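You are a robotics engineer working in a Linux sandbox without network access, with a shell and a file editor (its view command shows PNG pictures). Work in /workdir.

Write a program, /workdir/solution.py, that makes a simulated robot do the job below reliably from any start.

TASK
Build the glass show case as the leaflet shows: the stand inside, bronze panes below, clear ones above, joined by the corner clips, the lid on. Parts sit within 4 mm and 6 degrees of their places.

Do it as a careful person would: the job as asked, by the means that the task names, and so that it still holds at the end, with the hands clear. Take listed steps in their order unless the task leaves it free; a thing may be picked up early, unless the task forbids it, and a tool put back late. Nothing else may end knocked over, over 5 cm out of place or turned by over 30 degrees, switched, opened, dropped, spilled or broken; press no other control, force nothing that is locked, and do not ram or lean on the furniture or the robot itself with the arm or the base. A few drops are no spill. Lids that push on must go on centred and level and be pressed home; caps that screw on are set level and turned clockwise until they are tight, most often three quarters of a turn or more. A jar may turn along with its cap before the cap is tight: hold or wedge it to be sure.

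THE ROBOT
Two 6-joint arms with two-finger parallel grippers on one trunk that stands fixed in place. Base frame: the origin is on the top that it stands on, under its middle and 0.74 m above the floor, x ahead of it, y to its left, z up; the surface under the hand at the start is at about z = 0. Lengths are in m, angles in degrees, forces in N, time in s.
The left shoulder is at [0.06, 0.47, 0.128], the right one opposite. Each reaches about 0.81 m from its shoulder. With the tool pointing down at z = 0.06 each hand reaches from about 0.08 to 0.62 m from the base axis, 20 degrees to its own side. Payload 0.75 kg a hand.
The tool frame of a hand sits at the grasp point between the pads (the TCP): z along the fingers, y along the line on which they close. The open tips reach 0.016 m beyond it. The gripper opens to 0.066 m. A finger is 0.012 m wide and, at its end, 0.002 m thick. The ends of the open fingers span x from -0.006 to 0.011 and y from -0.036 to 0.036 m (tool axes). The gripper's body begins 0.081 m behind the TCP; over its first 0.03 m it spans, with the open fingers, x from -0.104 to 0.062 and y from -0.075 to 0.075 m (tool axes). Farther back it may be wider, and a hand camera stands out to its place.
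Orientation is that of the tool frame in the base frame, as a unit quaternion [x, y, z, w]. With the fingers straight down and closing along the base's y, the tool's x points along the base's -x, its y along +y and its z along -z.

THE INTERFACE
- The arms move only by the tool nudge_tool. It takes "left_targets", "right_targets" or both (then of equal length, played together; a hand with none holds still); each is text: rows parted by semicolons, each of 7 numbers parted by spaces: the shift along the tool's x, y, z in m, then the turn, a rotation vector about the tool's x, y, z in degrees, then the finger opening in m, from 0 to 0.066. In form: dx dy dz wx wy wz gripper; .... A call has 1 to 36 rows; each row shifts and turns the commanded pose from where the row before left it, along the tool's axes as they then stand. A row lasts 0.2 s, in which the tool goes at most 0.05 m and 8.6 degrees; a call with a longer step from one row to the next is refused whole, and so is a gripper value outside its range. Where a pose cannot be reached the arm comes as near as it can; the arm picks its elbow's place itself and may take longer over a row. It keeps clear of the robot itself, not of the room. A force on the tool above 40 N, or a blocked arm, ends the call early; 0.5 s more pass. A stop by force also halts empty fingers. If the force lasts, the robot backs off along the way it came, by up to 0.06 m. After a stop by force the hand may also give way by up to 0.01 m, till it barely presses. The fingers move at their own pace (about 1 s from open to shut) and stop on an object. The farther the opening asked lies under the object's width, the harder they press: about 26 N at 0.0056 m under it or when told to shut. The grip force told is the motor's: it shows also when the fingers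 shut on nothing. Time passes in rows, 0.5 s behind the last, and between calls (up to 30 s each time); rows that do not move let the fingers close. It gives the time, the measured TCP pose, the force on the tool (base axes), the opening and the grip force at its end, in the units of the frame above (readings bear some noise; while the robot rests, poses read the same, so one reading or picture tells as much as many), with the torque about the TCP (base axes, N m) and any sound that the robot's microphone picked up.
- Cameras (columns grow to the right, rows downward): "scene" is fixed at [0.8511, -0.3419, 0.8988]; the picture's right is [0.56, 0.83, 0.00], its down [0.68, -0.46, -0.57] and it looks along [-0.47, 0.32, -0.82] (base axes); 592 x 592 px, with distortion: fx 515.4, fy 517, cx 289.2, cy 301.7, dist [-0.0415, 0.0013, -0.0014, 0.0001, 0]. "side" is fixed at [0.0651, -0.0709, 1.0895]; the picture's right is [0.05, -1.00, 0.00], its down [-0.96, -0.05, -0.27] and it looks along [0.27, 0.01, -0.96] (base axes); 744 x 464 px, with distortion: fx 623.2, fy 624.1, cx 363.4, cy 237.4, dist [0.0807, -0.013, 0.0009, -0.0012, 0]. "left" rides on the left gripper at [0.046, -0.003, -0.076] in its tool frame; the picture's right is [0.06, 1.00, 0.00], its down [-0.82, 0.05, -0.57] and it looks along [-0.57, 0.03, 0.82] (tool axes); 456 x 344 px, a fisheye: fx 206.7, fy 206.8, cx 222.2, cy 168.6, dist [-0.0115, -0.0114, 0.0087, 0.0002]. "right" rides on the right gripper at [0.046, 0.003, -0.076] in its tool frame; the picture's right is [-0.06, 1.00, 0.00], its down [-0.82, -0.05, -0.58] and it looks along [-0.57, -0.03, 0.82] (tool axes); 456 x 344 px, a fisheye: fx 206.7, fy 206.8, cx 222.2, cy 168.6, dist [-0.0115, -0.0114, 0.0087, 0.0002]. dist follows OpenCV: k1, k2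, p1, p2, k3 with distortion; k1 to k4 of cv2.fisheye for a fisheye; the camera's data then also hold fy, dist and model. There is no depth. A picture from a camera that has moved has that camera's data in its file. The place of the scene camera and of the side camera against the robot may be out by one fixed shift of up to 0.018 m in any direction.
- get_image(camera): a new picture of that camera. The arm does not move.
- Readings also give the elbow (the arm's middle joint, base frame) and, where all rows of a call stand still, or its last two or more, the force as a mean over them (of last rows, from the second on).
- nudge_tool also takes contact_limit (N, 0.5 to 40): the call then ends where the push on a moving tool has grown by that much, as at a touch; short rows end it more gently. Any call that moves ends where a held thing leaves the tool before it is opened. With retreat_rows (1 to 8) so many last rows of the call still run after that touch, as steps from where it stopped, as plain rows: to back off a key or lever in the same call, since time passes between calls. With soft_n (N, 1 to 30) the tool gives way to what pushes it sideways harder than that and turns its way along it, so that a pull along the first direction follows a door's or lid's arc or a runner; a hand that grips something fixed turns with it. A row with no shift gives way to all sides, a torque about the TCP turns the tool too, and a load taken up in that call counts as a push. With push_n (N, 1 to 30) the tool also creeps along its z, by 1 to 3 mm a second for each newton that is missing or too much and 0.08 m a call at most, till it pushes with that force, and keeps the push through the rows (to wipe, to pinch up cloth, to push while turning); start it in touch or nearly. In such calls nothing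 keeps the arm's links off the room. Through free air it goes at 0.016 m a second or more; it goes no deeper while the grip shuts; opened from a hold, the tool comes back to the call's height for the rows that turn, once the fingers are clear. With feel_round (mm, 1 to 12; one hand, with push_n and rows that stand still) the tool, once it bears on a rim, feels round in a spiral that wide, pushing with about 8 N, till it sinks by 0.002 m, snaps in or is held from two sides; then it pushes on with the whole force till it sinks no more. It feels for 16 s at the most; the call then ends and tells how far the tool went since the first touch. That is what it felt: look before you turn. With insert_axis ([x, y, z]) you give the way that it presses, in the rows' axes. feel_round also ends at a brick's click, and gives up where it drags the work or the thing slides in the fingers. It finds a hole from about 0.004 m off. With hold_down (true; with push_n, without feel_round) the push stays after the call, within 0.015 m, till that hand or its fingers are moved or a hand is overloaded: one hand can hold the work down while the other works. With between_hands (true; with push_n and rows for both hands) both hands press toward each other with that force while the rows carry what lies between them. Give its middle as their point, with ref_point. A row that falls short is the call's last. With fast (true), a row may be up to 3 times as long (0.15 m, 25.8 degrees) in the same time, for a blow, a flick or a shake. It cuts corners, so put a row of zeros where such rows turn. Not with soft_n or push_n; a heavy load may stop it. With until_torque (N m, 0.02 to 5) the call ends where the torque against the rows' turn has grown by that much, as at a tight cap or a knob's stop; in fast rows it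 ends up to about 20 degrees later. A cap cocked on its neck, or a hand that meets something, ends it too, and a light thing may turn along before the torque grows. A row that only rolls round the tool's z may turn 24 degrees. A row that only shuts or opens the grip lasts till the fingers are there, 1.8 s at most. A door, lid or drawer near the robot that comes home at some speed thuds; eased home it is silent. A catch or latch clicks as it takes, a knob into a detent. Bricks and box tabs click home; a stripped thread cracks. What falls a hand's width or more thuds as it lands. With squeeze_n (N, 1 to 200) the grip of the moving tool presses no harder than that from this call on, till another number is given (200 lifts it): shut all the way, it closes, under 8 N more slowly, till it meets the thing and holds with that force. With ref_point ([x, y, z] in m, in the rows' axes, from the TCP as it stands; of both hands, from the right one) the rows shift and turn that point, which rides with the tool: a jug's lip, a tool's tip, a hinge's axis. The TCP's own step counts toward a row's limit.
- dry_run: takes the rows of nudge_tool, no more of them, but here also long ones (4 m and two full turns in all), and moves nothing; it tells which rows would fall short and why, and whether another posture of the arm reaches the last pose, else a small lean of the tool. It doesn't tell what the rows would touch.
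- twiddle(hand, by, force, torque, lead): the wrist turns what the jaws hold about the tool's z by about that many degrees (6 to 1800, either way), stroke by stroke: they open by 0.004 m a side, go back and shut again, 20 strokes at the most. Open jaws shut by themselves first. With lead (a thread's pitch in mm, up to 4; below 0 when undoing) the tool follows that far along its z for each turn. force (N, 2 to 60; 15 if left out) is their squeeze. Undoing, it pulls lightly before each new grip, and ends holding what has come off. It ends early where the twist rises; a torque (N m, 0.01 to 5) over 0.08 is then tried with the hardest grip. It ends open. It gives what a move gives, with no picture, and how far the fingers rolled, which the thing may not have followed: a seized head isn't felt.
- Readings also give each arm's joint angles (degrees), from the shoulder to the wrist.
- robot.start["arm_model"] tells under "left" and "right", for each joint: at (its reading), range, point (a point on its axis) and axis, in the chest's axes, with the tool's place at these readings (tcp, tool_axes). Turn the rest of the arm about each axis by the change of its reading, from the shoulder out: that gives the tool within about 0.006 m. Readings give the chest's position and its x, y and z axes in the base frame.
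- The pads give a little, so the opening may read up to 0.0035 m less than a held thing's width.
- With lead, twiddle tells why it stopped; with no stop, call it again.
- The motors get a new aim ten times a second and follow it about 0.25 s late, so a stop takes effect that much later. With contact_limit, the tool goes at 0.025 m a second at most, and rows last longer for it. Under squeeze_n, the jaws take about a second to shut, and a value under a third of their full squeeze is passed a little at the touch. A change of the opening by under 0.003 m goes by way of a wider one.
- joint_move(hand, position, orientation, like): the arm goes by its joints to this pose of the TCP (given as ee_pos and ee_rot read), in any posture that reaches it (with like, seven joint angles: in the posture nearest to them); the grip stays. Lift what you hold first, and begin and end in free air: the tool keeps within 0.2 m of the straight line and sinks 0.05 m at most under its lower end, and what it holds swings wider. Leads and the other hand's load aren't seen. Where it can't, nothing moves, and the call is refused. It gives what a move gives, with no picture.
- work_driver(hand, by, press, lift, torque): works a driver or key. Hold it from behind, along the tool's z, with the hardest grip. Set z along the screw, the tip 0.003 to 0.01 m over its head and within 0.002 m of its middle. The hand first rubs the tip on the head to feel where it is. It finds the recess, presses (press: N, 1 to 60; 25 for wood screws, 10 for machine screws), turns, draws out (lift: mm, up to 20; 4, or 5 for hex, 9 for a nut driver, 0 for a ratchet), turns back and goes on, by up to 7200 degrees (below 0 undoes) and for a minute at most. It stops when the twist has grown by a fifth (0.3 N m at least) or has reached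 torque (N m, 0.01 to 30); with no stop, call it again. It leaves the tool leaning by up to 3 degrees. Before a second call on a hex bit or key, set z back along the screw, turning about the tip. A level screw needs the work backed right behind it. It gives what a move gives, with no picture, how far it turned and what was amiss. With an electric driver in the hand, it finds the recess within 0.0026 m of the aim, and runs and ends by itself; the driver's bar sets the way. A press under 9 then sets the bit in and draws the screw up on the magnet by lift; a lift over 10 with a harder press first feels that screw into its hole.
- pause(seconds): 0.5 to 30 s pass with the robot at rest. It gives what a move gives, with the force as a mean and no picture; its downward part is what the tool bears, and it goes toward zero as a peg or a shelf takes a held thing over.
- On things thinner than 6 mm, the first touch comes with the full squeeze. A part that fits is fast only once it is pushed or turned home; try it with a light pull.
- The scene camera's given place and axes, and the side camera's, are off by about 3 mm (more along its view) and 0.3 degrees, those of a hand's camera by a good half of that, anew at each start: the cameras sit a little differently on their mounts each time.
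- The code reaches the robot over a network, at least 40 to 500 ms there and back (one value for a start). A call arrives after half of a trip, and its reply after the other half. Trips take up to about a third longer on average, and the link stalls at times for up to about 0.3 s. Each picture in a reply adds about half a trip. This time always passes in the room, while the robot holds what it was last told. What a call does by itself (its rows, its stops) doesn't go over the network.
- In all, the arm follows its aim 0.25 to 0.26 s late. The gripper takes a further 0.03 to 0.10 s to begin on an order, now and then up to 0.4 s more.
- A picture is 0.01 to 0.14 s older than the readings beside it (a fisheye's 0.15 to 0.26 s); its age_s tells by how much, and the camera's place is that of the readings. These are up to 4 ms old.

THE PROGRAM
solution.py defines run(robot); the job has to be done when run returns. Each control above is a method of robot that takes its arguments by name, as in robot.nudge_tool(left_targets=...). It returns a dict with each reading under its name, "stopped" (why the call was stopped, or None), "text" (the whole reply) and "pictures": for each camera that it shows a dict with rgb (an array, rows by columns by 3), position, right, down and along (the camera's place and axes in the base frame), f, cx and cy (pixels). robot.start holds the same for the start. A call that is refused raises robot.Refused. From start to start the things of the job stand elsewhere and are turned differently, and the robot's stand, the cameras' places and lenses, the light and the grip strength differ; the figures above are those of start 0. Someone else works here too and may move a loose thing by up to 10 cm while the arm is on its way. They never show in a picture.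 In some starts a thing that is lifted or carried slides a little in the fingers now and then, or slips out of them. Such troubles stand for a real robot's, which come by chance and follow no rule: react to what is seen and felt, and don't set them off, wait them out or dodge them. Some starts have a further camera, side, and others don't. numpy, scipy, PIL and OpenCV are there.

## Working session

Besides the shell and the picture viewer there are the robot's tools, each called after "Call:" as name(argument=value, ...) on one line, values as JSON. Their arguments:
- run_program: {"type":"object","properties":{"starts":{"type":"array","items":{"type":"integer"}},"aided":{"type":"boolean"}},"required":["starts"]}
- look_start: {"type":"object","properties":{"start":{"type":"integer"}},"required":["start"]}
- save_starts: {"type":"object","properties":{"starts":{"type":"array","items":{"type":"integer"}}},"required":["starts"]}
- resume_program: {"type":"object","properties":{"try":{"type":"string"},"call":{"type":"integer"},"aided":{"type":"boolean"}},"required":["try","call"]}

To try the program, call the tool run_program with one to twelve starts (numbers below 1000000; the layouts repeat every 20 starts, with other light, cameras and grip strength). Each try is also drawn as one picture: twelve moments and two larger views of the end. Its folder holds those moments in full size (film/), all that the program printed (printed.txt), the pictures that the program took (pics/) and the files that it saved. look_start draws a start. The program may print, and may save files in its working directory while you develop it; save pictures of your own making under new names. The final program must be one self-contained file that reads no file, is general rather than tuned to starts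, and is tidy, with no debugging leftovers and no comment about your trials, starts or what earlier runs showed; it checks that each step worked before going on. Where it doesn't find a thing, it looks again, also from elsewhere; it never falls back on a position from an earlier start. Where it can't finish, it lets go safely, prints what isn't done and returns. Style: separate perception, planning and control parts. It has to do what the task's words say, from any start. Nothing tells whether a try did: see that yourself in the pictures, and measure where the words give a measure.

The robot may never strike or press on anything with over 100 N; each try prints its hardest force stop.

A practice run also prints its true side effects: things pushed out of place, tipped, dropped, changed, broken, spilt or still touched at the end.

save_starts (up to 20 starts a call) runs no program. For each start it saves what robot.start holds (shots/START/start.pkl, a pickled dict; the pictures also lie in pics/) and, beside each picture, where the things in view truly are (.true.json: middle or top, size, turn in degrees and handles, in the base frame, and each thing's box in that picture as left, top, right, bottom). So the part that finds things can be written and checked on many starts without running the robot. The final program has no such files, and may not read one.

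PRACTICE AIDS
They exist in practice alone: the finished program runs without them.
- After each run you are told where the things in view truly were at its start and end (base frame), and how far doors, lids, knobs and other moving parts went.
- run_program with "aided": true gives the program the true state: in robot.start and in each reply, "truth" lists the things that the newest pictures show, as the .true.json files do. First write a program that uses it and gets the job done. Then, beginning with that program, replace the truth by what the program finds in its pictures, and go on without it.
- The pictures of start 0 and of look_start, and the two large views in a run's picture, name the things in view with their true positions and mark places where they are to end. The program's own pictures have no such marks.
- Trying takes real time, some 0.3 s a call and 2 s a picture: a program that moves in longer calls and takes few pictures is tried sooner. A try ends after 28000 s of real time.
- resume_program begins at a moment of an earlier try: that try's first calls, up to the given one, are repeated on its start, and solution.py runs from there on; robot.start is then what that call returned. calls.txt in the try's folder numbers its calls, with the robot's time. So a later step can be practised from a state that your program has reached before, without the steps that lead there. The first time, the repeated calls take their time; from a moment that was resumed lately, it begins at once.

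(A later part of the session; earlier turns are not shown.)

```bash
cd /workdir; cat src/50_world.py src/55_search.py
```

```text
# ======================================================================================
# Perception: what is where
# ======================================================================================

class Trouble(Exception):
    """A step could not be done as planned."""


class Hopeless(Exception):
    """The job cannot be finished."""


class Part:
    """One piece of the case. It is racked, lies about, is held, or is built in and then has a place."""

    def __init__(self, shape, pose, racked=False):
        self.shape, self.pose, self.racked = shape, pose, racked
        self.place = self.holder = None
        self.failures, self.tired, self.found_again, self.recognised = [], False, False, True

    def body(self):
        return self.shape.body.at(self.pose)

    def solid(self):
        return self.shape.solid.at(self.pose)

    def level(self):
        return self.body().points[:, 2].min()

    def top(self):
        return self.body().points[:, 2].max()

    def height_over(self, seat):
        return (apply(inverse(seat) @ self.pose, self.shape.keys) - self.shape.keys)[:, 2].max()

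    def sideways_of(self, place):
        """How far its middle and its top are beside where they belong."""
        points = self.shape.body.points
        points = np.array([points.mean(0), points[points[:, 2] > points[:, 2].max() - MM].mean(0)])
        return np.linalg.norm((apply(self.pose, points) - apply(place, points))[:, :2], axis=1).max()

    def lying_spread(self, shifted):
        """The spread of its pose when it may have slid by some millimetres; on the board's edge it may also tilt."""
        points = self.body().points
        on_edge = np.ptp(ground_under(points + 4 * MM * NORMALS[:, None])) > 0
        sigmas = mm_deg(shifted, shifted, *((1, 2, 2) if on_edge else (0.5, 0.5, 0.5)), 5)
        return spread_about(self.pose, frame(None, points.mean(0)), sigmas)

    def rest(self):
        """The index of the rest that is nearest to how it lies."""
        ups = np.array([[(rest @ twin)[2, :3] for twin in self.shape.twins] for rest in self.shape.rests])
        return (ups @ self.pose[2, :3]).max(1).argmax()


class World:
    """The parts that are known, and the space in which missing ones may be."""

    ANYWHERE = box((-300, 400), (-700, 700), (0, 75))

    def __init__(self, base):
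        self.base = base
        self.parts = [Part(shape, pose, racked=True) for shape, pose in RACK_SLOTS]
        self.untouched, self.forgotten = set(self.parts), []
        self.unexplored = [self.ANYWHERE]

    def landmarks(self):
        return [(BENCH, np.eye(4))] + [(part.shape, part.pose) for part in self.parts if part in self.untouched]

    def obstacles(self, without=()):
        parts = [part.body() for part in self.parts if part not in without]
        return union([BENCH.body, TRUNK.at(self.base)] + parts + self.unexplored)

    def hiders(self, without=()):
        parts = [part.solid() for part in self.parts if part.shape.opaque and part not in without]
        return union([BENCH.hiders, TRUNK.at(self.base)] + parts)

    def known(self, without=()):
        """Everything that may be seen on the board and the table, apart from the robot's arms."""
        parts = [part.solid() for part in self.parts if part not in without]
        return union([BENCH.fittings, union([TRUNK, FEET]).at(self.base)] + parts)

    def spare(self, shape):
        return [part for part in self.parts if part.shape is shape and part.place is None]

    def lacks(self, shape):
        return sum(part.shape is shape for part in self.parts) < len(shape.places)

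    def lacking(self):
        return [shape for shape in BUILD_ORDER if self.lacks(shape)]

    def forget(self, part):
        """Gives up what is known of a part. Until it is found, it may be where it was, below that, or lie anywhere."""
        points = part.body().points
        self.parts.remove(part)
        self.forgotten.append(part)
        self.unexplored += [self.ANYWHERE, hull(np.r_[points, points * (1, 1, 0)] / MM)]

    def forgotten_at(self, shape, pose):
        return [part for part in self.forgotten if part.shape is shape and shape.apart(part.pose, pose) < 7 * MM]

    def add(self, part):
        for earlier in self.forgotten_at(part.shape, part.pose):
            part.failures, part.found_again = earlier.failures, True
        self.parts.append(part)

    def free_slots(self):
        taken = [part.pose[:3, 3] for part in self.parts if part.racked]
        return [pose for _, pose in RACK_SLOTS if all(np.abs(pose[:3, 3] - other).max() > 0.02 for other in taken)]

    def lying_near(self, part):
        return [other for other in self.parts if other is not part and other.shape.rests and other.place is None
                and other.body().gaps(part.body()).min() < 0.1]

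    def next_shape(self):
        return next((shape for shape in BUILD_ORDER if self.open_places(shape)), None)

    def built(self):
        return [part for part in self.parts if part.place is not None]

    def open_places(self, shape):
        taken = [part.place[:3, 3] for part in self.built() if part.shape is shape]
        return [place for place in shape.places if all(np.abs(place[:3, 3] - other).max() > MM for other in taken)]

    def bearers(self, shape, place):
        """The built-in parts that a part goes into or onto at this place, each with the key that meets it."""
        return [(part, key) for key in apply(place, shape.keys) for part in self.built() if part.shape is not shape
                and shape.body.at(place).gaps(part.shape.body.at(part.place)).min() < 2 * MM
                and part.shape.body.at(part.place).hides(key, key[None] + MM * EZ, 3 * MM)[0]]

    def seat_for(self, shape, place):
        """The place, moved along with the parts that bear it as they now stand."""
        rows, misses = [np.diag(1 / mm_deg(5, 5, 5, 0.3, 0.3, 1.5))], [np.zeros(6)]
        for part, key in self.bearers(shape, place):
            weights = part.shape.binds[:, None] * part.place[:3, :3].T / (0.5 * MM)
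            rows.append(weights @ swing([key - place[:3, 3]])[0])
            misses.append(weights @ (apply(part.pose @ inverse(part.place), key) - key))
        return nudged(place, np.linalg.lstsq(np.concatenate(rows), np.concatenate(misses), rcond=None)[0])


def find_base(view):
    """The robot's base frame within the case frame, from where the tan board lies on the green table; or None."""
    cell, half = 0.004, 0.48
    x, y = np.meshgrid(np.arange(-0.45, 1.15, cell), np.arange(-0.85, 0.85, cell), indexing="ij")
    pixels = view.project(np.stack([x, y, np.full(x.shape, BOARD_TOP)], -1), view.read_pose)
    tan, green = (np.linalg.norm(tints(view.colours(pixels)) - tint, axis=-1) < 0.19 for tint in (TAN, GREEN))
    evidence = ((tan * 1.0 - green) * view.inside(pixels)).astype(np.float32)
    grid = np.stack(np.meshgrid(*[np.arange(-half, half, cell)] * 2, [0.0], indexing="ij"), -1)[:, :, 0]
    matches = []
    for yaw in np.arange(-44, 45, 2) * DEG:
        u, v, _ = np.moveaxis(grid @ rot(EZ, yaw), -1, 0)
        outside = np.maximum(np.abs(u - 0.03) - 0.165, np.abs(v) - 0.42)
        felt = np.maximum(np.abs(u), np.abs(v)) < 0.055
        template = ((outside < 0) * 1.0 - (outside >= 0) * (outside < 0.04) - 2.0 * felt).astype(np.float32)
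        _, score, _, (column, row) = cv2.minMaxLoc(cv2.matchTemplate(evidence, template, cv2.TM_CCORR))
        matches.append((score / np.abs(template).sum(), x[row, 0] + half, y[0, column] + half, yaw))
    _, case_x, case_y, yaw = max(matches)
    base = inverse(shift(case_x, case_y, 0) @ turn(EZ, yaw))
    spread = mm_deg(12, 12, 12, *((2, 2, 2) if view.fisheye else (0.4, 0.4, 1.2)))
    fit = Fit(lambda x: [Sighting(view, BENCH, motion(x * spread) @ base @ view.read_pose)], 6,
              lambda x: BENCH.hiders, (20, 6, 3), 3000)
    view.pose = motion(fit.x * spread) @ base @ view.read_pose
    step = fit.x * spread * (1, 1, 0, 0, 0, 1)
    return motion(step) @ base if fit.support()[0] > 0.3 else None


def locate_robot(robot):
    """The robot's base frame within the case frame, from the first picture in which the bench is recognised."""
    cameras = [camera for camera in ("scene", "side", *SIDES) if camera in robot.start["pictures"]]
    fresh = (robot.get_image(camera=camera)["pictures"][camera] for camera in cameras)
    for picture in itertools.chain((robot.start["pictures"][camera] for camera in cameras), fresh):
        base = find_base(View(picture))
        if base is not None:
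            return base
    raise Hopeless("no camera shows the board with the plinth")


class Sight:
    """Takes pictures, works out where each was taken from, and measures parts in them."""

    VIEW_NOISE = mm_deg(0.5, 0.5, 0.5, 0.1, 0.1, 0.1)
    SEAT_NOISE = mm_deg(0.2, 0.2, 0.2, 0.03, 0.03, 0.03)

    def __init__(self, robot, world, hands):
        self.robot, self.world, self.hands = robot, world, hands

    def look(self, hand):
        """A picture from a hand's camera. If the bench is recognised in it, that also calibrates the arm."""
        view = View(self.robot.get_image(camera=hand.side)["pictures"][hand.side], hand.lens.gains)
        if hand.part is None and hand.width > 0.02:
            self.find_seat(hand, view)
        model, view.hand = hand.model, hand
        view.pose, view.spread, gain = model.expect(lambda x: model.camera(hand.joints, x), self.VIEW_NOISE)
        others = [other.outline() for other in self.hands if other is not hand]
        view.blockers = union([hand.in_own_sight(hand.width)] + [body.at(inverse(view.pose)) for body in others])
        landmarks, hiders = self.world.landmarks(), self.world.hiders()
        doubt = view.doubt(view.spread, 0.2)
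        fit = Fit(lambda x: [Sighting(view, shape, view.pose @ motion(view.spread @ x), pose) for shape, pose in landmarks], 6,
                  lambda x: hiders, (int(min(2 * doubt, 50)), 9, 3) if doubt > 6 else (7, 3), 20000 if doubt > 6 else 600)
        support, count = fit.support()
        view.located = support > (0.45 if doubt > 6 else 0.35) and count > (100 if doubt > 6 else 15)
        if view.located:
            view.pose = view.pose @ motion(view.spread @ fit.x)
            view.spread = view.spread @ np.linalg.cholesky(fit.covariance)
            model.learn(gain, fit)
            hand.carry()
        return view

    def find_seat(self, hand, view):
        model, shape = hand.model, Fingers(hand.width)
        seat, spread, gain = model.expect(model.seat, self.SEAT_NOISE)
        fit = Fit(lambda x: [Sighting(view, shape, seat @ motion(spread @ x))], 6, lambda x: None,
                  (14, 4) if np.abs(spread).max() > 1.2 * MM else (4,), 600)
        if fit.support()[0] > 0.6:
            model.learn(gain, fit)

    def measure(self, views, guesses, reach=9):
        """Fits parts to pictures. guesses: for each part a pose, and its spread along the part's own axes.

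        Gives for each part its pose, the share of its edges that were found and their number, also for the last view alone.
        """
        parts = list(guesses)
        still = self.world.hiders(parts)
        riders = {view.hand.part: index for index, view in enumerate(views) if view.hand is not None}

        def poses(x):
            steps = x[len(views):].reshape(-1, 6)
            cameras = [view.pose @ motion(view.spread @ step) for view, step in zip(views, steps)]
            found = [pose @ motion(spread @ step) for (pose, spread), step in zip(guesses.values(), steps[len(views):])]
            return cameras, [cameras[riders[part]] @ inverse(views[riders[part]].pose) @ pose if part in riders else pose
                             for part, pose in zip(parts, found)]

        def layout(x):
            cameras, found = poses(x)
            return [Sighting(view, part.shape, camera, pose, part.shape.swell * blur)
                    for part, pose in zip(parts, found) for view, camera, blur in zip(views, cameras, x)]

        def hiders(x):
            return union([still] + [part.shape.solid.at(pose) for part, pose in zip(parts, poses(x)[1]) if part.shape.opaque])

        fit = Fit(layout, 7 * len(views) + 6 * len(parts), hiders, (reach, 5, 3) if reach > 9 else (reach, 3), 300 * reach)
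        probes = np.arange(len(parts) * len(views)).reshape(len(parts), -1)
        return {part: Finding(pose, *fit.support(own), fit.support(own[-1:])) for part, pose, own in zip(parts, poses(fit.x)[1], probes)}


Finding = collections.namedtuple("Finding", "pose support count in_last_view")


def spread_about(pose, pivot, sigmas):
    """The spread of a part's pose, in its own axes, from independent shifts and turns along a pivot's axes."""
    relative = inverse(pose) @ pivot
    rotation = relative[:3, :3]
    return np.block([[rotation, np.cross(relative[:3, 3], rotation.T).T], [np.zeros((3, 3)), rotation]]) * sigmas




def ground_under(points):
    """The height of the board or the table under each point."""
    low, high = BENCH.RIM.min(0)[:2], BENCH.RIM.max(0)[:2]
    return BOARD_TOP * ((points[..., :2] > low) & (points[..., :2] < high)).all(-1)


def settled(shape, pose):
    """A pose that stands on z = 0, raised and tilted until it rests on the board, the table or both."""
    points = shape.body.at(pose).points
    feet = points[points[:, 2] < MM]
    feet = (feet + np.linspace(0, 1, 25)[:, None, None, None] * (feet[:, None] - feet)).reshape(-1, 3)
    heights, middle = ground_under(feet), feet.mean(0) * (1, 1, 0)
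    if np.ptp(heights) == 0:
        return raised(pose, heights[0])
    rows = np.c_[(feet - middle)[:, :2], np.ones(len(feet))]
    along_x, along_y, height = linprog((0, 0, 1), -rows, -heights, bounds=[(-0.4, 0.4)] * 2 + [(0, None)]).x
    return raised(about(middle, motion(np.array([0, 0, 0, along_y, -along_x, 0]))), height) @ pose


class Clues:
    """What the colours in one picture tell about loose parts, where nothing known is in the way."""

    PALETTE = np.array([GREY, TAN, GREEN, BROWN, BRASS], np.float32)
    IN_SHADE = np.array([(0.2, 0.05), (0.08, 0.01), (0, 0), (0, 0), (0, 0)], np.float32)
    STRIDE = 2

    def __init__(self, view, known):
        self.view, self.eye = view, view.pose[:3, 3]
        found, light = tints(view.smooth), view.smooth.mean(-1) + 10
        self.lightness = light / np.percentile(np.r_[light[np.linalg.norm(found - TAN, axis=-1) < 0.15], 160], 70)
        shade = np.clip(-np.log(self.lightness), -0.2, 1.1)[..., None, None]
        self.distances = np.linalg.norm(found[..., None, :] - self.PALETTE - shade * self.IN_SHADE, axis=-1)
        pixels = np.stack(np.meshgrid(*(np.arange(0.5, size, self.STRIDE) for size in view.size)), -1)
        rays = view.rays(pixels)
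        self.floor = self.eye - rays * self.eye[2] / np.minimum(rays[..., 2:], -1e-3)
        self.open = (np.abs(self.floor[..., :2]) < BENCH.TABLE).all(-1) & view.inside(pixels)
        glaring = (view.smooth[::self.STRIDE, ::self.STRIDE, 1] + 10) / view.gains[1] > 255
        self.open &= ~(glaring & (ground_under(self.floor + rays * BOARD_TOP / np.minimum(rays[..., 2:], -1e-3)) > 0))
        if view.blockers is not None:
            self.cover(view.blockers.at(view.pose))
        self.cover(known)

    def cover(self, body):
        self.open[self.open] = ~body.hides(self.eye, self.floor[self.open], 2 * MM)

    def evidence(self, shape):
        """For each pixel, from -1 to 1, whether it has the shape's colours; and whether it counts at all."""
        own = np.isin(self.PALETTE[:, 0], np.float32(shape.tints)[:, 0])
        margin = self.distances[..., ~own].min(-1) - self.distances[..., own].min(-1)
        counts = cv2.resize(self.open.astype(np.float32), tuple(self.view.size))
        return np.dstack([np.clip(np.minimum(margin, self.lightness - shape.darkest) / 0.1, -1, 1) * counts, counts])

    def on_level(self, evidence, points):
        pixels = self.view.project(points)
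        return self.view.colours(pixels, evidence) * self.view.inside(pixels)[..., None]

    def shadow(self, body, centre, cell, half):
        """The body's outline as the camera sees it, on a square grid that lies level about a centre."""
        rays = body.points - self.eye
        points = self.eye + rays * (centre[2] - self.eye[2]) / np.minimum(rays[:, 2:], -1e-3)
        cells = np.rint(16 * np.clip((points - centre)[:, :2] / cell + half, -999, 999)).astype(np.int32)
        image = np.zeros((2 * half + 1,) * 2, np.float32)
        for piece in np.split(cells, body.first_points[1:]):
            cv2.fillConvexPoly(image, cv2.convexHull(piece), 1, shift=4)
        return 0.5 * (image + cv2.erode(image, np.ones((3, 3))))


def level_grid(centre, cell, half_x, half_y):
    x, y = np.meshgrid(np.arange(-half_x, half_x + 1), np.arange(-half_y, half_y + 1))
    return centre + cell * np.stack([x, y, 0 * x], -1)


class Search:
    """Looks for loose parts of one shape in some pictures: first by colour, then by outline, then by edges."""

    HALF, RANGE = 45, 16
    CONVINCING = 0.42

    def __init__(self, sight, clues, shape):
        self.sight, self.shape, self.clues = sight, shape, clues
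        self.evidence = [each.evidence(shape) for each in clues]
        self.cell = np.ptp(shape.body.points, axis=0).max() / 30

    def spots(self, count):
        """The places where most of the shape's colour is seen."""
        cell, foot = 4 * MM, self.shape.body.points[self.shape.body.at(self.shape.rests[0]).points[:, 2] < MM]
        points = level_grid(np.zeros(3), cell, *(BENCH.TABLE / cell).astype(int))
        points[..., 2] = ground_under(points) + 16 * MM
        votes = sum(each.on_level(evidence, points) for each, evidence in zip(self.clues, self.evidence))
        votes = cv2.GaussianBlur(votes, (0, 0), 0.22 * np.ptp(foot[:, 0]) / cell)
        share = votes[..., 0] / (votes[..., 1] + 0.6)
        peaks = (share == cv2.dilate(share, np.ones((7, 7)))) & (share > -0.2) & (votes[..., 0] + votes[..., 1] > 0.5)
        return points[peaks][np.argsort(-share[peaks])[:count]]

    def patches(self, centre, half):
        grid = level_grid(centre, self.cell, half, half)
        return [each.on_level(evidence, grid) for each, evidence in zip(self.clues, self.evidence)]

    def outlines(self, pose, centre):
        solid = self.shape.solid.at(pose)
        return [each.shadow(solid, centre, self.cell, self.HALF) for each in self.clues]

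    def overlap(self, pose):
        """The sum of the evidence within the shape's outlines, and the area of these outlines that counts."""
        centre = self.shape.body.at(pose).points.mean(0)
        pairs = zip(self.patches(centre, self.HALF), self.outlines(pose, centre))
        return sum((patch * outline[..., None]).sum((0, 1)) for patch, outline in pairs) / 30 ** 2

    def poses(self, spot):
        """Poses near a spot whose outlines cover most of the colour, the best first."""
        patches = [np.ascontiguousarray(patch[..., 0]) for patch in self.patches(spot, self.HALF + self.RANGE)]
        levels = np.unique(ground_under(spot + 20 * self.cell * NORMALS))
        found = []
        for level, (rest, turns) in itertools.product(levels, zip(self.shape.rests, self.shape.turns)):
            scores, poses = [], []
            for yaw in np.arange(0, turns, 10) * DEG:
                flat = shift(*spot[:2], 0) @ turn(EZ, yaw) @ rest
                outlines = self.outlines(raised(flat, level), spot)
                total = sum(cv2.matchTemplate(patch, outline, cv2.TM_CCORR) for patch, outline in zip(patches, outlines))
                _, score, _, cells = cv2.minMaxLoc(total)
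                scores.append(score)
                poses.append(shift(*(np.array(cells) - self.RANGE) * self.cell, 0) @ flat)
            for index in np.flatnonzero(scores == maximum_filter1d(scores, 5, mode="wrap")):
                steps = 3 * MM * np.r_[[np.zeros(3)], NORMALS][:1 if len(levels) == 1 else 5]
                found += [settled(self.shape, shift(*step) @ poses[index]) for step in steps]
        ranked = sorted(found, key=lambda pose: -self.overlap(pose)[0])[:30]
        return [pose for index, pose in enumerate(ranked)
                if all(self.shape.apart(pose, other) > 6.5 * MM for other in ranked[:index])][:6]

    def judge(self, pose, area=None):
        """The merit of a pose, mostly from the share of its edges that are seen, and the pose fitted to these edges."""
        part, points = Part(self.shape, pose), self.shape.body.at(pose).points
        views = [each.view for each in self.clues if each.view.sees(points).any()] or [self.clues[0].view]
        found = self.sight.measure(views, {part: (pose, part.lying_spread(2.5))}, 14)[part]
        evidence, own_area = self.overlap(found.pose)
        points = self.shape.body.at(found.pose).points
        floating = points[:, 2].min() > ground_under(points).max() + 6 * MM
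        colour = max(-0.5, evidence / (area or own_area + 0.05))
        return found.support * found.count / (found.count + 15) + 0.13 * colour - 0.2 * floating, found.pose

    def best(self):
        """The likeliest part that is not yet known, or None. A pose that led nowhere more than once counts less."""
        for spot in self.spots(5):
            poses = self.poses(spot)
            evidence, area = self.overlap(poses[0])
            if evidence > 0.15 * area + 0.1:
                merits, poses = zip(*(self.judge(pose, area) for pose in poses))
                merits = np.array(merits) - [0.07 * len(self.sight.world.forgotten_at(self.shape, pose)[1:]) for pose in poses]
                if merits.max() > self.CONVINCING:
                    return Part(self.shape, poses[merits.argmax()])
        return None


def standing_part(sight, views, shape):
    """A missing part that the pictures show in a place where it can be by now, or in a rack; or None."""
    world = sight.world
    places = world.open_places(shape) if BUILD_ORDER.index(shape) <= BUILD_ORDER.index(world.next_shape()) else []
    parts = [Part(shape, pose) for pose in places] + [Part(shape, pose, True) for pose in world.free_slots() if not shape.rests]
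    spreads = [np.diag(2 * (shape.in_rack if part.racked else shape.slack)) for part in parts]
    findings = [(sight.measure(views, {part: (part.pose, spread)}, 14)[part], part) for part, spread in zip(parts, spreads)]
    for found, part in sorted(findings, key=lambda pair: -pair[0].support)[:1]:
        if found.support > 0.42 and found.count > 30:
            part.place, part.pose = None if part.racked else part.pose, found.pose
            return part
    return None


def find_missing(sight, views):
    """Adds to the world those of the missing parts that the pictures show."""
    world = sight.world
    clues = [Clues(view, world.known()) for view in views]
    for shape in (LID, STAND, CLIP, BRONZE, CLEAR):
        while views and world.lacks(shape):
            part = (Search(sight, clues, shape).best() if shape.rests else None) or standing_part(sight, views, shape)
            if part is None:
                break
            world.add(part)
            for each in clues:
                each.cover(part.solid())
    if not world.lacking():
        world.unexplored = []


def confirm(sight, view, part):
    """The pose of a part that is about to be picked up, from a picture taken just above it; None if it is not there."""
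    if part.shape.rests and part.level() < BOARD_TOP + 5 * MM:
        merit, pose = Search(sight, [Clues(view, sight.world.known([part]))], part.shape).judge(part.pose)
        return pose if merit > Search.CONVINCING or part.found_again else None
    found = sight.measure([view], {part: (part.pose, np.diag(part.shape.in_rack if part.racked else part.shape.slack))}, 14)[part]
    return found.pose if found.support > 0.35 else part.pose


def measure_in_hand(sight, views, hand, others):
    """Fits a held part, and others with it. The part may have slid or turned between the pads, even by a lot."""
    part, tool = hand.part, views[0].pose @ inverse(hand.model.seat())
    hand.grasp(part, hand.grip, part.pose)

    def fit(pose, reach):
        return sight.measure(views, {part: (pose, hand.spread_of_part()), **others}, reach)

    def scan(slid, turned):
        pose = tool @ shift(*tool[2, :3] * (-1, 0, -1) * slid * MM) @ about(PAD, turn(EY, turned * DEG)) @ hand.hold
        return sight.measure(views, {part: (pose, hand.spread_of_part(part.shape.sliding))}, 30)[part]

    def clarity(found):
        """The hand's own camera sees a pane edge on, and cannot tell whether it has slid."""
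        support, count = found.in_last_view if isinstance(part.shape, Pane) else (found.support, found.count)
        return support * count / (count + 4)

    def gain(slip):
        """A slip has to show the more plainly the larger it is, above all if it is not the way that things fall."""
        step = offset(tool @ shift(*PAD), slip.pose @ inverse(findings[part].pose) @ tool @ shift(*PAD))
        size = np.linalg.norm(step / mm_deg(3, 3, 6, 8, 8, 8))
        return clarity(slip) - clarity(findings[part]) - 0.04 + 0.15 * np.expm1(-size ** 2)

    holds = [hand.hold] + [inverse(hand.grip.tool)] * int(hand.off_centre() > 4 * MM)
    findings = max((fit(tool @ hold, 16) for hold in holds), key=lambda each: clarity(each[part]))
    slips = [scan(4, 0)]
    if max(clarity(findings[part]), clarity(slips[0])) < part.shape.usual_support:
        slips += [scan(slid, turned) for slid in (0, part.shape.longest_slide) for turned in (-36, -18, 0, 18, 36)]
    slip = max(slips, key=gain)
    return fit(slip.pose, 9) if gain(slip) > 0 else findings


def dangles(sight, view, hand):
    """Whether a held pane, which the hand's camera sees edge on, has slid right down to the fingertips."""
    part, pose = hand.part, view.pose @ inverse(hand.model.seat()) @ hand.hold
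    held, slid = (sight.measure([view], {part: (raised(pose, -drop), 0.6 * hand.spread_of_part())})[part] for drop in (0, 20 * MM))
    return slid.support > held.support + 0.16
```

```bash
cd /workdir; cat src/10_geometry.py src/20_robot.py src/60_planning.py
```

```text
"""Builds the glass show case: stand, bronze panes, corner clips, clear panes, lid.

All planning is done in the case frame: its origin lies on the table under the plinth's middle,
its x runs along the racks, its y toward the bronze rack, its z up.
"""
import collections
import contextlib
import functools
import itertools

import cv2
import numpy as np
from scipy.ndimage import maximum_filter1d
from scipy.optimize import linear_sum_assignment, linprog
from scipy.sparse.csgraph import dijkstra
from scipy.spatial import ConvexHull
from scipy.spatial.transform import Rotation

# ======================================================================================
# Geometry
# ======================================================================================

MM = 1e-3
DEG = np.pi / 180
EX, EY, EZ = np.eye(3)


def rot(axis, angle):
    """Rotation matrix about a unit axis."""
    x, y, z = axis
    cross = np.array([[0, -z, y], [z, 0, -x], [-y, x, 0]], float)
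    return np.eye(3) + np.sin(angle) * cross + (1 - np.cos(angle)) * cross @ cross


def frame(rotation=None, position=None):
    pose = np.eye(4)
    if rotation is not None:
        pose[:3, :3] = rotation
    if position is not None:
        pose[:3, 3] = position
    return pose


def shift(x, y, z):
    return frame(None, (x, y, z))


def turn(axis, angle):
    return frame(rot(axis, angle))


def inverse(pose):
    return frame(pose[:3, :3].T, -pose[:3, :3].T @ pose[:3, 3])


def motion(step):
    """Pose from a shift and a rotation vector."""
    angle = np.sqrt(step[3:] @ step[3:])
    return frame(rot(step[3:] / angle, angle) if angle > 1e-12 else None, step[:3])


def motion_of(pose):
    return np.r_[pose[:3, 3], Rotation.from_matrix(pose[:3, :3]).as_rotvec()]


def apply(pose, points):
    return np.asarray(points) @ pose[:3, :3].T + pose[:3, 3]


def nudged(pose, step):
    """The pose shifted and turned about its own origin, along the outer frame's axes."""
    return frame(motion(step)[:3, :3] @ pose[:3, :3], pose[:3, 3] + step[:3])


def offset(pose, goal):
    """The step by which nudged() takes a pose to a goal."""
    return np.r_[goal[:3, 3] - pose[:3, 3], Rotation.from_matrix(goal[:3, :3] @ pose[:3, :3].T).as_rotvec()]


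def raised(pose, height):
    return shift(0, 0, height) @ pose


def about(point, pose):
    """The same turn, made about a point."""
    return shift(*point) @ pose @ shift(*-np.asarray(point))


def swing(points):
    """For each point, the matrix that gives its travel from a small shift and turn about the origin."""
    turning = np.cross(np.eye(3), np.asarray(points)[:, None]).transpose(0, 2, 1)
    return np.concatenate([np.broadcast_to(np.eye(3), turning.shape), turning], 2)


def mm_deg(*values):
    """Three lengths and three angles, in metres and radians."""
    return np.array(values) * np.repeat([MM, DEG], 3)


def unit(vectors):
    vectors = np.asarray(vectors, float)
    return vectors / (np.linalg.norm(vectors, axis=-1, keepdims=True) + 1e-12)


def corners(*spans):
    return np.array(list(itertools.product(*spans)), float)


def ring(radius, height, count=12):
    angles = np.arange(count) * 2 * np.pi / count
    return np.c_[radius * np.cos(angles), radius * np.sin(angles), np.full(count, height)]


class Body:
    """A union of convex pieces, each kept as its corner points and its bounding planes."""

    def __init__(self, points, planes, counts):
        self.points, self.planes, self.counts = points, planes, counts
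        self.first_points, self.first_planes = (np.cumsum(counts, 0) - counts).T

    def at(self, pose):
        normals = self.planes[:, :3] @ pose[:3, :3].T
        levels = self.planes[:, 3:] - normals @ pose[:3, 3:]
        return Body(apply(pose, self.points), np.concatenate([normals, levels], 1), self.counts)

    def gaps(self, other):
        """Lower bounds of the distances between the pieces of two bodies; below zero where they overlap."""
        return np.maximum(self.beyond_faces(other), other.beyond_faces(self).T)

    def beyond_faces(self, other):
        nearest = np.minimum.reduceat(self.planes[:, :3] @ other.points.T, other.first_points, axis=1)
        return np.maximum.reduceat(nearest + self.planes[:, 3:], self.first_planes, axis=0)

    def hides(self, eye, points, grown=0.0):
        """Which lines of sight from the eye pass through the body before they reach their points."""
        start = self.planes[:, :3] @ eye + self.planes[:, 3] - grown
        rate = (points - eye) @ self.planes[:, :3].T + 1e-13
        hit = -start / rate
        enter = np.maximum.reduceat(np.where(rate < 0, hit, 0), self.first_planes, axis=1)
        leave = np.minimum.reduceat(np.where(rate > 0, hit, 1), self.first_planes, axis=1)
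        return (np.maximum(enter, 0) < np.minimum(leave, 1)).any(1)


def union(bodies):
    return Body(*(np.concatenate([getattr(body, name) for body in bodies]) for name in ("points", "planes", "counts")))


def hull(points_mm):
    points = np.asarray(points_mm, float) * MM
    planes = np.unique(ConvexHull(points).equations.round(7), axis=0)
    return Body(points, planes, np.array([[len(points), len(planes)]]))


def box(xs, ys, zs):
    return hull(corners(xs, ys, zs))


def block(xs, ys, zs):
    """A box with further planes that touch its upper edges, so that the gaps to slanting things are told more exactly."""
    plain = box(xs, ys, zs)
    normals = np.array([rot(EZ, k * np.pi / 2) @ rot(EY, -slant * DEG) @ EX for k in range(4) for slant in (10, 22, 35, 50, 68)])
    planes = np.r_[plain.planes, np.c_[normals, -(normals @ plain.points.T).max(1)]]
    return Body(plain.points, planes, np.array([[8, len(planes)]]))


def cylinder(radius, low, high, count=12):
    return hull(np.r_[ring(radius, low, count), ring(radius, high, count)])


# ======================================================================================
# The robot: kinematics, outline and calibration
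# ======================================================================================

SIDES = ("left", "right")
WIDE_OPEN = 0.066
PAD = np.array([2.7, 0, 11]) * MM


class Arm:
    """One arm's kinematics in the base frame, as its motors read them."""

    AXES = (EZ, EY, EY, EZ, EY, EZ)
    LEVERS = np.array([(0, 0, 0), (0, 0, 0), (0.05955, 0, 0.3), (0, 0, 0.3), (0, 0, 0), (0, 0, 0)])
    HAND = 0.1998
    LOW = np.radians([-175, -104, 13, -175, -105, -175])
    HIGH = np.radians([175, 70, 178, 175, 126, 175])
    MASSES = ((1, 0.8, (0.042, 0, 0.21)), (2, 0.75, (0, 0, 0.165)), (5, 0.9, (-0.008, 0, 0.09)))

    def __init__(self, side, start):
        self.side = side
        self.shoulder = np.round(start["chest position"], 3) + start["arm_model"][side]["point"][1]
        self.signs = np.array([-1, 1, 1, -1, 1, -1]) if side == "left" else np.ones(6)

    def links(self, joints):
        """The frames behind the six joints, and the tool's."""
        poses = [frame(None, self.shoulder)]
        for axis, angle, lever in zip(self.AXES, joints, self.LEVERS):
            poses.append(poses[-1] @ frame(rot(axis, angle), lever))
        return np.array(poses[1:] + [poses[-1] @ shift(0, 0, self.HAND)])

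    def tool(self, joints):
        return self.links(joints)[-1]

    def axes(self, links):
        return np.einsum("nij,nj->ni", links[:6, :3, :3], self.AXES)

    def jacobian(self, joints):
        links = self.links(joints)
        axes = self.axes(links)
        return np.r_[np.cross(axes, links[6, :3, 3] - links[:6, :3, 3]).T, axes.T]

    def weight(self, joints):
        """The torque of the arm's own weight on each joint."""
        links = self.links(joints)
        axes, torque = self.axes(links), np.zeros(6)
        for link, mass, centre in self.MASSES:
            lever = (apply(links[link], centre) - links[:6, :3, 3]) * (np.arange(6) <= link)[:, None]
            torque += 9.81 * mass * (axes[:, 1] * lever[:, 0] - axes[:, 0] * lever[:, 1])
        return torque

    def solve(self, pose):
        """The joints (elbow up, wrist bent forward) for a tool pose, or None if it is out of reach."""
        wrist = pose[:3, 3] - pose[:3, 2] * self.HAND - self.shoulder
        upper, fore = np.linalg.norm(self.LEVERS[2:4], axis=1)
        kink = np.arctan2(self.LEVERS[2, 0], self.LEVERS[2, 2])
        cosine = (wrist @ wrist - upper ** 2 - fore ** 2) / (2 * upper * fore)
        if abs(cosine) >= 1:
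            return None
        bend = np.arccos(cosine)
        waist = np.arctan2(wrist[1], wrist[0])
        lean = np.arctan2(np.hypot(*wrist[:2]), wrist[2]) - np.arctan2(fore * np.sin(bend), upper + fore * cosine)
        rest = (rot(EZ, waist) @ rot(EY, lean + bend)).T @ pose[:3, :3]
        joints = np.array([waist, lean - kink, bend + kink, np.arctan2(rest[1, 2], rest[0, 2]),
                           np.arccos(np.clip(rest[2, 2], -1, 1)), np.arctan2(rest[2, 1], -rest[2, 0])])
        return joints if (joints > self.LOW).all() and (joints < self.HIGH).all() else None

    def read(self, reply):
        """The joints that agree best with both the read angles and the read tool pose."""
        joints = np.radians(np.delete(reply[self.side + "_joint angles"], 2)) * self.signs
        pose = frame(Rotation.from_quat(reply[self.side + "_ee_rot"]).as_matrix(), reply[self.side + "_ee_pos"])
        trust = 1 / np.repeat([0.08 * MM, 0.06 * DEG], 3)
        rows = np.r_[self.jacobian(joints) * trust[:, None], np.eye(6) / (0.04 * DEG)]
        misses = np.r_[offset(self.tool(joints), pose) * trust, np.zeros(6)]
        return joints + np.linalg.lstsq(rows, misses, rcond=None)[0]


FINGER = union([
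    hull([(x, y, 16.5) for x in (-2, 8) for y in (0, 2.3)] + [(x, y, -47) for x in (-24.5, 21) for y in (5, 29)]),
    hull([(x, y, z) for x, z in ((24, -43), (31, -47), (31, -57), (24, -81), (-30, -81), (-25, -47)) for y in (3, 31)])])
RAIL = box((-36, 30), (-75, 75), (-135, -79))
FRONT = union([RAIL, box((-106, -30), (-30, 30), (-150, -77)), box((30, 64), (-20, 20), (-110, -62))])
PALM = union([FRONT, box((-40, 40), (-40, 40), (-225, -135))])
TRUNK = cylinder(40, 0, 900, 8)
TURRET = cylinder(85, -128, 35, 8)
FEET = union([cylinder(68, 0, 70)] + [piece.at(shift(0, side * 0.47, 0)) for side in (1, -1) for piece in (
    cylinder(122, 0, 20).at(shift(0.03, 0, 0)), box((-170, 130), (-75, 75), (0, 165)))])
LIMBS = ((1, box((-35, 75), (-45, 45), (0, 330))), (2, box((-30, 30), (-42, 42), (0, 205))),
         (3, box((-24, 24), (-40, 40), (-95, 0))))


@functools.lru_cache(maxsize=None)
def fingers(width_mm):
    """Each finger's blade and root, in the tool frame."""
    return union([FINGER.at(np.diag([1.0, side, 1, 1]) @ shift(0, width_mm * MM / 2, 0)) for side in (1, -1)])


def outline(links, width):
    """The moving body of an arm."""
    hand = union([fingers(round(width / MM)), PALM]).at(links[6])
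    return union([hand] + [limb.at(links[index]) for index, limb in LIMBS])


class Calibration:
    """Where an arm truly is, in the case frame, when its motors read given angles.

    The unknowns are the pose of its foot, each joint's offset and give under weight, and its camera's seat.
    """

    SPREAD = np.r_[12 * MM, 12 * MM, 5 * MM, np.array([0.5, 0.5, 0.8]) * DEG, np.full(6, 2 * DEG),
                   np.array([0.01, 0.3, 0.3, 2, 2, 2]) * DEG, np.full(3, 1.7 * MM), np.full(3, 0.17 * DEG)]
    SEATS = {"left": motion(np.array([46.47, -2.71, -76.25, -489.7, -461.4, 1458.9]) * MM),
             "right": motion(np.array([46.45, 2.79, -76.64, -468.8, -497.9, 1574.3]) * MM)}

    def __init__(self, arm, base):
        self.arm, self.rough_base = arm, base
        self.x, self.covariance = np.zeros(len(self.SPREAD)), np.eye(len(self.SPREAD))

    def terms(self, x=None):
        return ((self.x if x is None else x) * self.SPREAD).reshape(4, 6)

    def base(self, x=None):
        return self.rough_base @ motion(self.terms(x)[0])

    def bend(self, joints, x=None):
        _, offsets, give, _ = self.terms(x)
        return offsets + give * self.arm.weight(joints)

    def links(self, joints, x=None):
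        return self.base(x) @ self.arm.links(joints + self.bend(joints, x))

    def tool(self, joints, x=None):
        return self.links(joints, x)[-1]

    def seat(self, x=None):
        return self.SEATS[self.arm.side] @ motion(self.terms(x)[3])

    def camera(self, joints, x=None):
        return self.tool(joints, x) @ self.seat(x)

    def solve(self, tool):
        """The joint readings at which the tool truly has this pose, or None."""
        true = self.arm.solve(inverse(self.base()) @ tool)
        return None if true is None else true - self.bend(true - self.terms()[1])

    def expect(self, predict, noise):
        """A pose predicted from the unknowns, its spread, and the gain that turns a fit of it into a lesson."""
        pose = predict(self.x)
        slopes = np.stack([motion_of(inverse(pose) @ predict(self.x + step)) / 0.01
                           for step in 0.01 * np.eye(len(self.x))], 1)
        spread = np.linalg.cholesky(slopes @ self.covariance @ slopes.T + np.diag(noise ** 2))
        return pose, spread, self.covariance @ slopes.T @ np.linalg.inv(spread).T

    def learn(self, gain, fit):
        self.x = self.x + gain @ fit.x
        self.covariance = self.covariance - gain @ (np.eye(6) - fit.covariance) @ gain.T


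# ======================================================================================
# Planning: postures and routes
# ======================================================================================

JOINT_TRAVEL = np.array([0.45, 0.45, 0.35, 0.2, 0.25, 0.12])
EASY_LOW, EASY_HIGH = np.radians([-150, -95, 27, -160, 16, -166]), np.radians([150, 65, 165, 160, 119, 166])


def posture(hand, tool):
    """The joints for a tool pose, if they keep clear of the arm's limits and singularities; else None."""
    joints = hand.model.solve(tool)
    return joints if joints is not None and (joints > EASY_LOW).all() and (joints < EASY_HIGH).all() else None


def travel(one, other):
    return np.linalg.norm((one - other) * JOINT_TRAVEL, axis=-1)


class Room:
    """The free space for one hand, at one finger opening and with one load, among fixed obstacles."""

    MARGIN = 16 * MM
    ALLOWANCE = np.array([0, 4, 0, 4, 4, 4, 4, 4, 6, 6, 6]) * MM

    def __init__(self, hand, obstacles, width, load=None):
        self.hand, self.obstacles, self.width, self.load = hand, obstacles, width, load

    def gaps(self, joints):
        """The distances of the arm's and the load's pieces from the obstacles and from the arm itself."""
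        links = self.hand.model.links(joints)
        limbs = union([TURRET.at(links[0])] + [limb.at(links[index]) for index, limb in LIMBS])
        gaps = [outline(links, self.width).gaps(self.obstacles) - self.ALLOWANCE[:, None], FRONT.at(links[6]).gaps(limbs) + 12 * MM]
        if self.load is not None:
            gaps.append(self.load.at(links[6]).gaps(union([self.obstacles, limbs])))
        return np.concatenate([gap.ravel() for gap in gaps])

    def clearance(self, joints):
        return self.gaps(joints).min()

    def route(self, start, goal):
        """Joint waypoints from start to goal, by way of a lazily checked road map; None if there is no way."""
        ends = np.minimum(self.gaps(start), self.gaps(goal))
        needed = np.minimum(self.MARGIN, ends - 0.25 * np.abs(ends) - 0.5 * MM)
        downs = np.array([self.hand.arm.tool(joints)[2, :3] for joints in (start, goal)])
        sway = np.arccos(np.clip(downs[0] @ downs[1], -1, 1)) + 50 * DEG

        def free(joints):
            down = self.hand.arm.tool(joints)[2, :3]
            steady = self.load is None or np.arccos(np.clip(downs @ down, -1, 1)).sum() < sway
            return steady and (self.gaps(joints) > needed).all()

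        @functools.lru_cache(maxsize=None)
        def passable(one, other):
            count = int(travel(nodes[one], nodes[other]) / 0.012) + 2
            shares = sorted(range(1, count), key=lambda k: -(k & -k))
            return all(free(nodes[one] + (nodes[other] - nodes[one]) * share / count) for share in shares)

        nodes, tools = [start, goal], [self.hand.model.tool(start + share * (goal - start)) for share in (0, 1, 0.5, 0.25, 0.75)]
        straight = [nudged(tools[0], share * offset(*tools[:2])) for share in (0.2, 0.4, 0.6, 0.8)]
        for batch in ((), self.waypoints(tools), self.waypoints(straight), self.strays(start, goal)):
            nodes += [joints for joints in batch if joints is not None and free(joints)]
            path = shortest_path(travel(np.array(nodes)[:, None], np.array(nodes)) + 0.05, passable)
            if path is not None:
                return [nodes[index] for index in path[1:]]
        return None

    def drawn_back(self, tool, rise, pull):
        """A tool pose, but higher and nearer to the shoulder."""
        inward = unit((apply(self.hand.model.base(), self.hand.arm.shoulder) - tool[:3, 3]) * (1, 1, 0))
        return shift(*(rise * EZ + pull * inward)) @ tool

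    def waypoints(self, tools):
        for tool, rise, pull in itertools.product(tools, (0, 0.04, 0.09, 0.15, 0.23), (0, 0.06, 0.14, 0.24)):
            if rise + pull > 0:
                yield posture(self.hand, self.drawn_back(tool, rise, pull))

    def strays(self, start, goal):
        random = np.random.default_rng(0)
        for _ in range(260):
            shares = np.clip(random.uniform(-0.4, 1.4) + random.normal(0, (0, 0, 0, 0.2, 0.2, 0.5)), 0, 1)
            size = random.uniform(0.1, 1)
            tool = self.drawn_back(self.hand.model.tool(start + shares * (goal - start)), *size * random.uniform((0, -0.05), (0.3, 0.25)))
            yield posture(self.hand, nudged(tool, size * random.normal(0, mm_deg(60, 60, 10, 12, 12, 20))))


def shortest_path(lengths, passable):
    """The nodes from node 0 to node 1; edges are only checked once they lie on the shortest way."""
    while True:
        before = dijkstra(lengths, indices=1, return_predecessors=True)[1]
        if before[0] < 0:
            return None
        path = [0]
        while path[-1] != 1:
            path.append(before[path[-1]])
        blocked = next((edge for edge in zip(path, path[1:]) if not passable(*sorted(edge))), None)
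        if blocked is None:
            return path
        lengths[blocked] = lengths[blocked[::-1]] = 0


def tool_looking(eye, target, roll):
    """The tool pose whose camera lies at eye and sees the target just beyond the fingertips."""
    along = unit(target - eye)
    side = unit(np.cross(along, EZ + 0.01 * EX))
    rotation = np.c_[np.cross(side, along), side, along] @ rot(EZ, roll) @ rot(EY, 17 * DEG)
    return frame(rotation, eye) @ shift(-0.0465, 0, 0.0764)


def vantages(hand, room, target, distances, elevations, turns=16):
    """Free postures from which the hand's camera looks at the target, each with the effort of going there."""
    for distance, elevation, k in itertools.product(distances, elevations, range(turns)):
        eye = target + distance * rot(EZ, 2 * np.pi * k / turns) @ rot(EY, -elevation * DEG) @ EX
        postures = (posture(hand, tool_looking(eye, target, roll * DEG)) for roll in (0, 90, 180, 270))
        efforts = [(travel(joints, hand.joints) + 0.12 * awkwardness(joints), joints) for joints in postures if joints is not None]
        yield from itertools.islice((way for way in cheapest_first(efforts) if room.clearance(way[1]) > room.MARGIN), 1)


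def cheapest_first(ways):
    return sorted(ways, key=lambda way: way[0])
```

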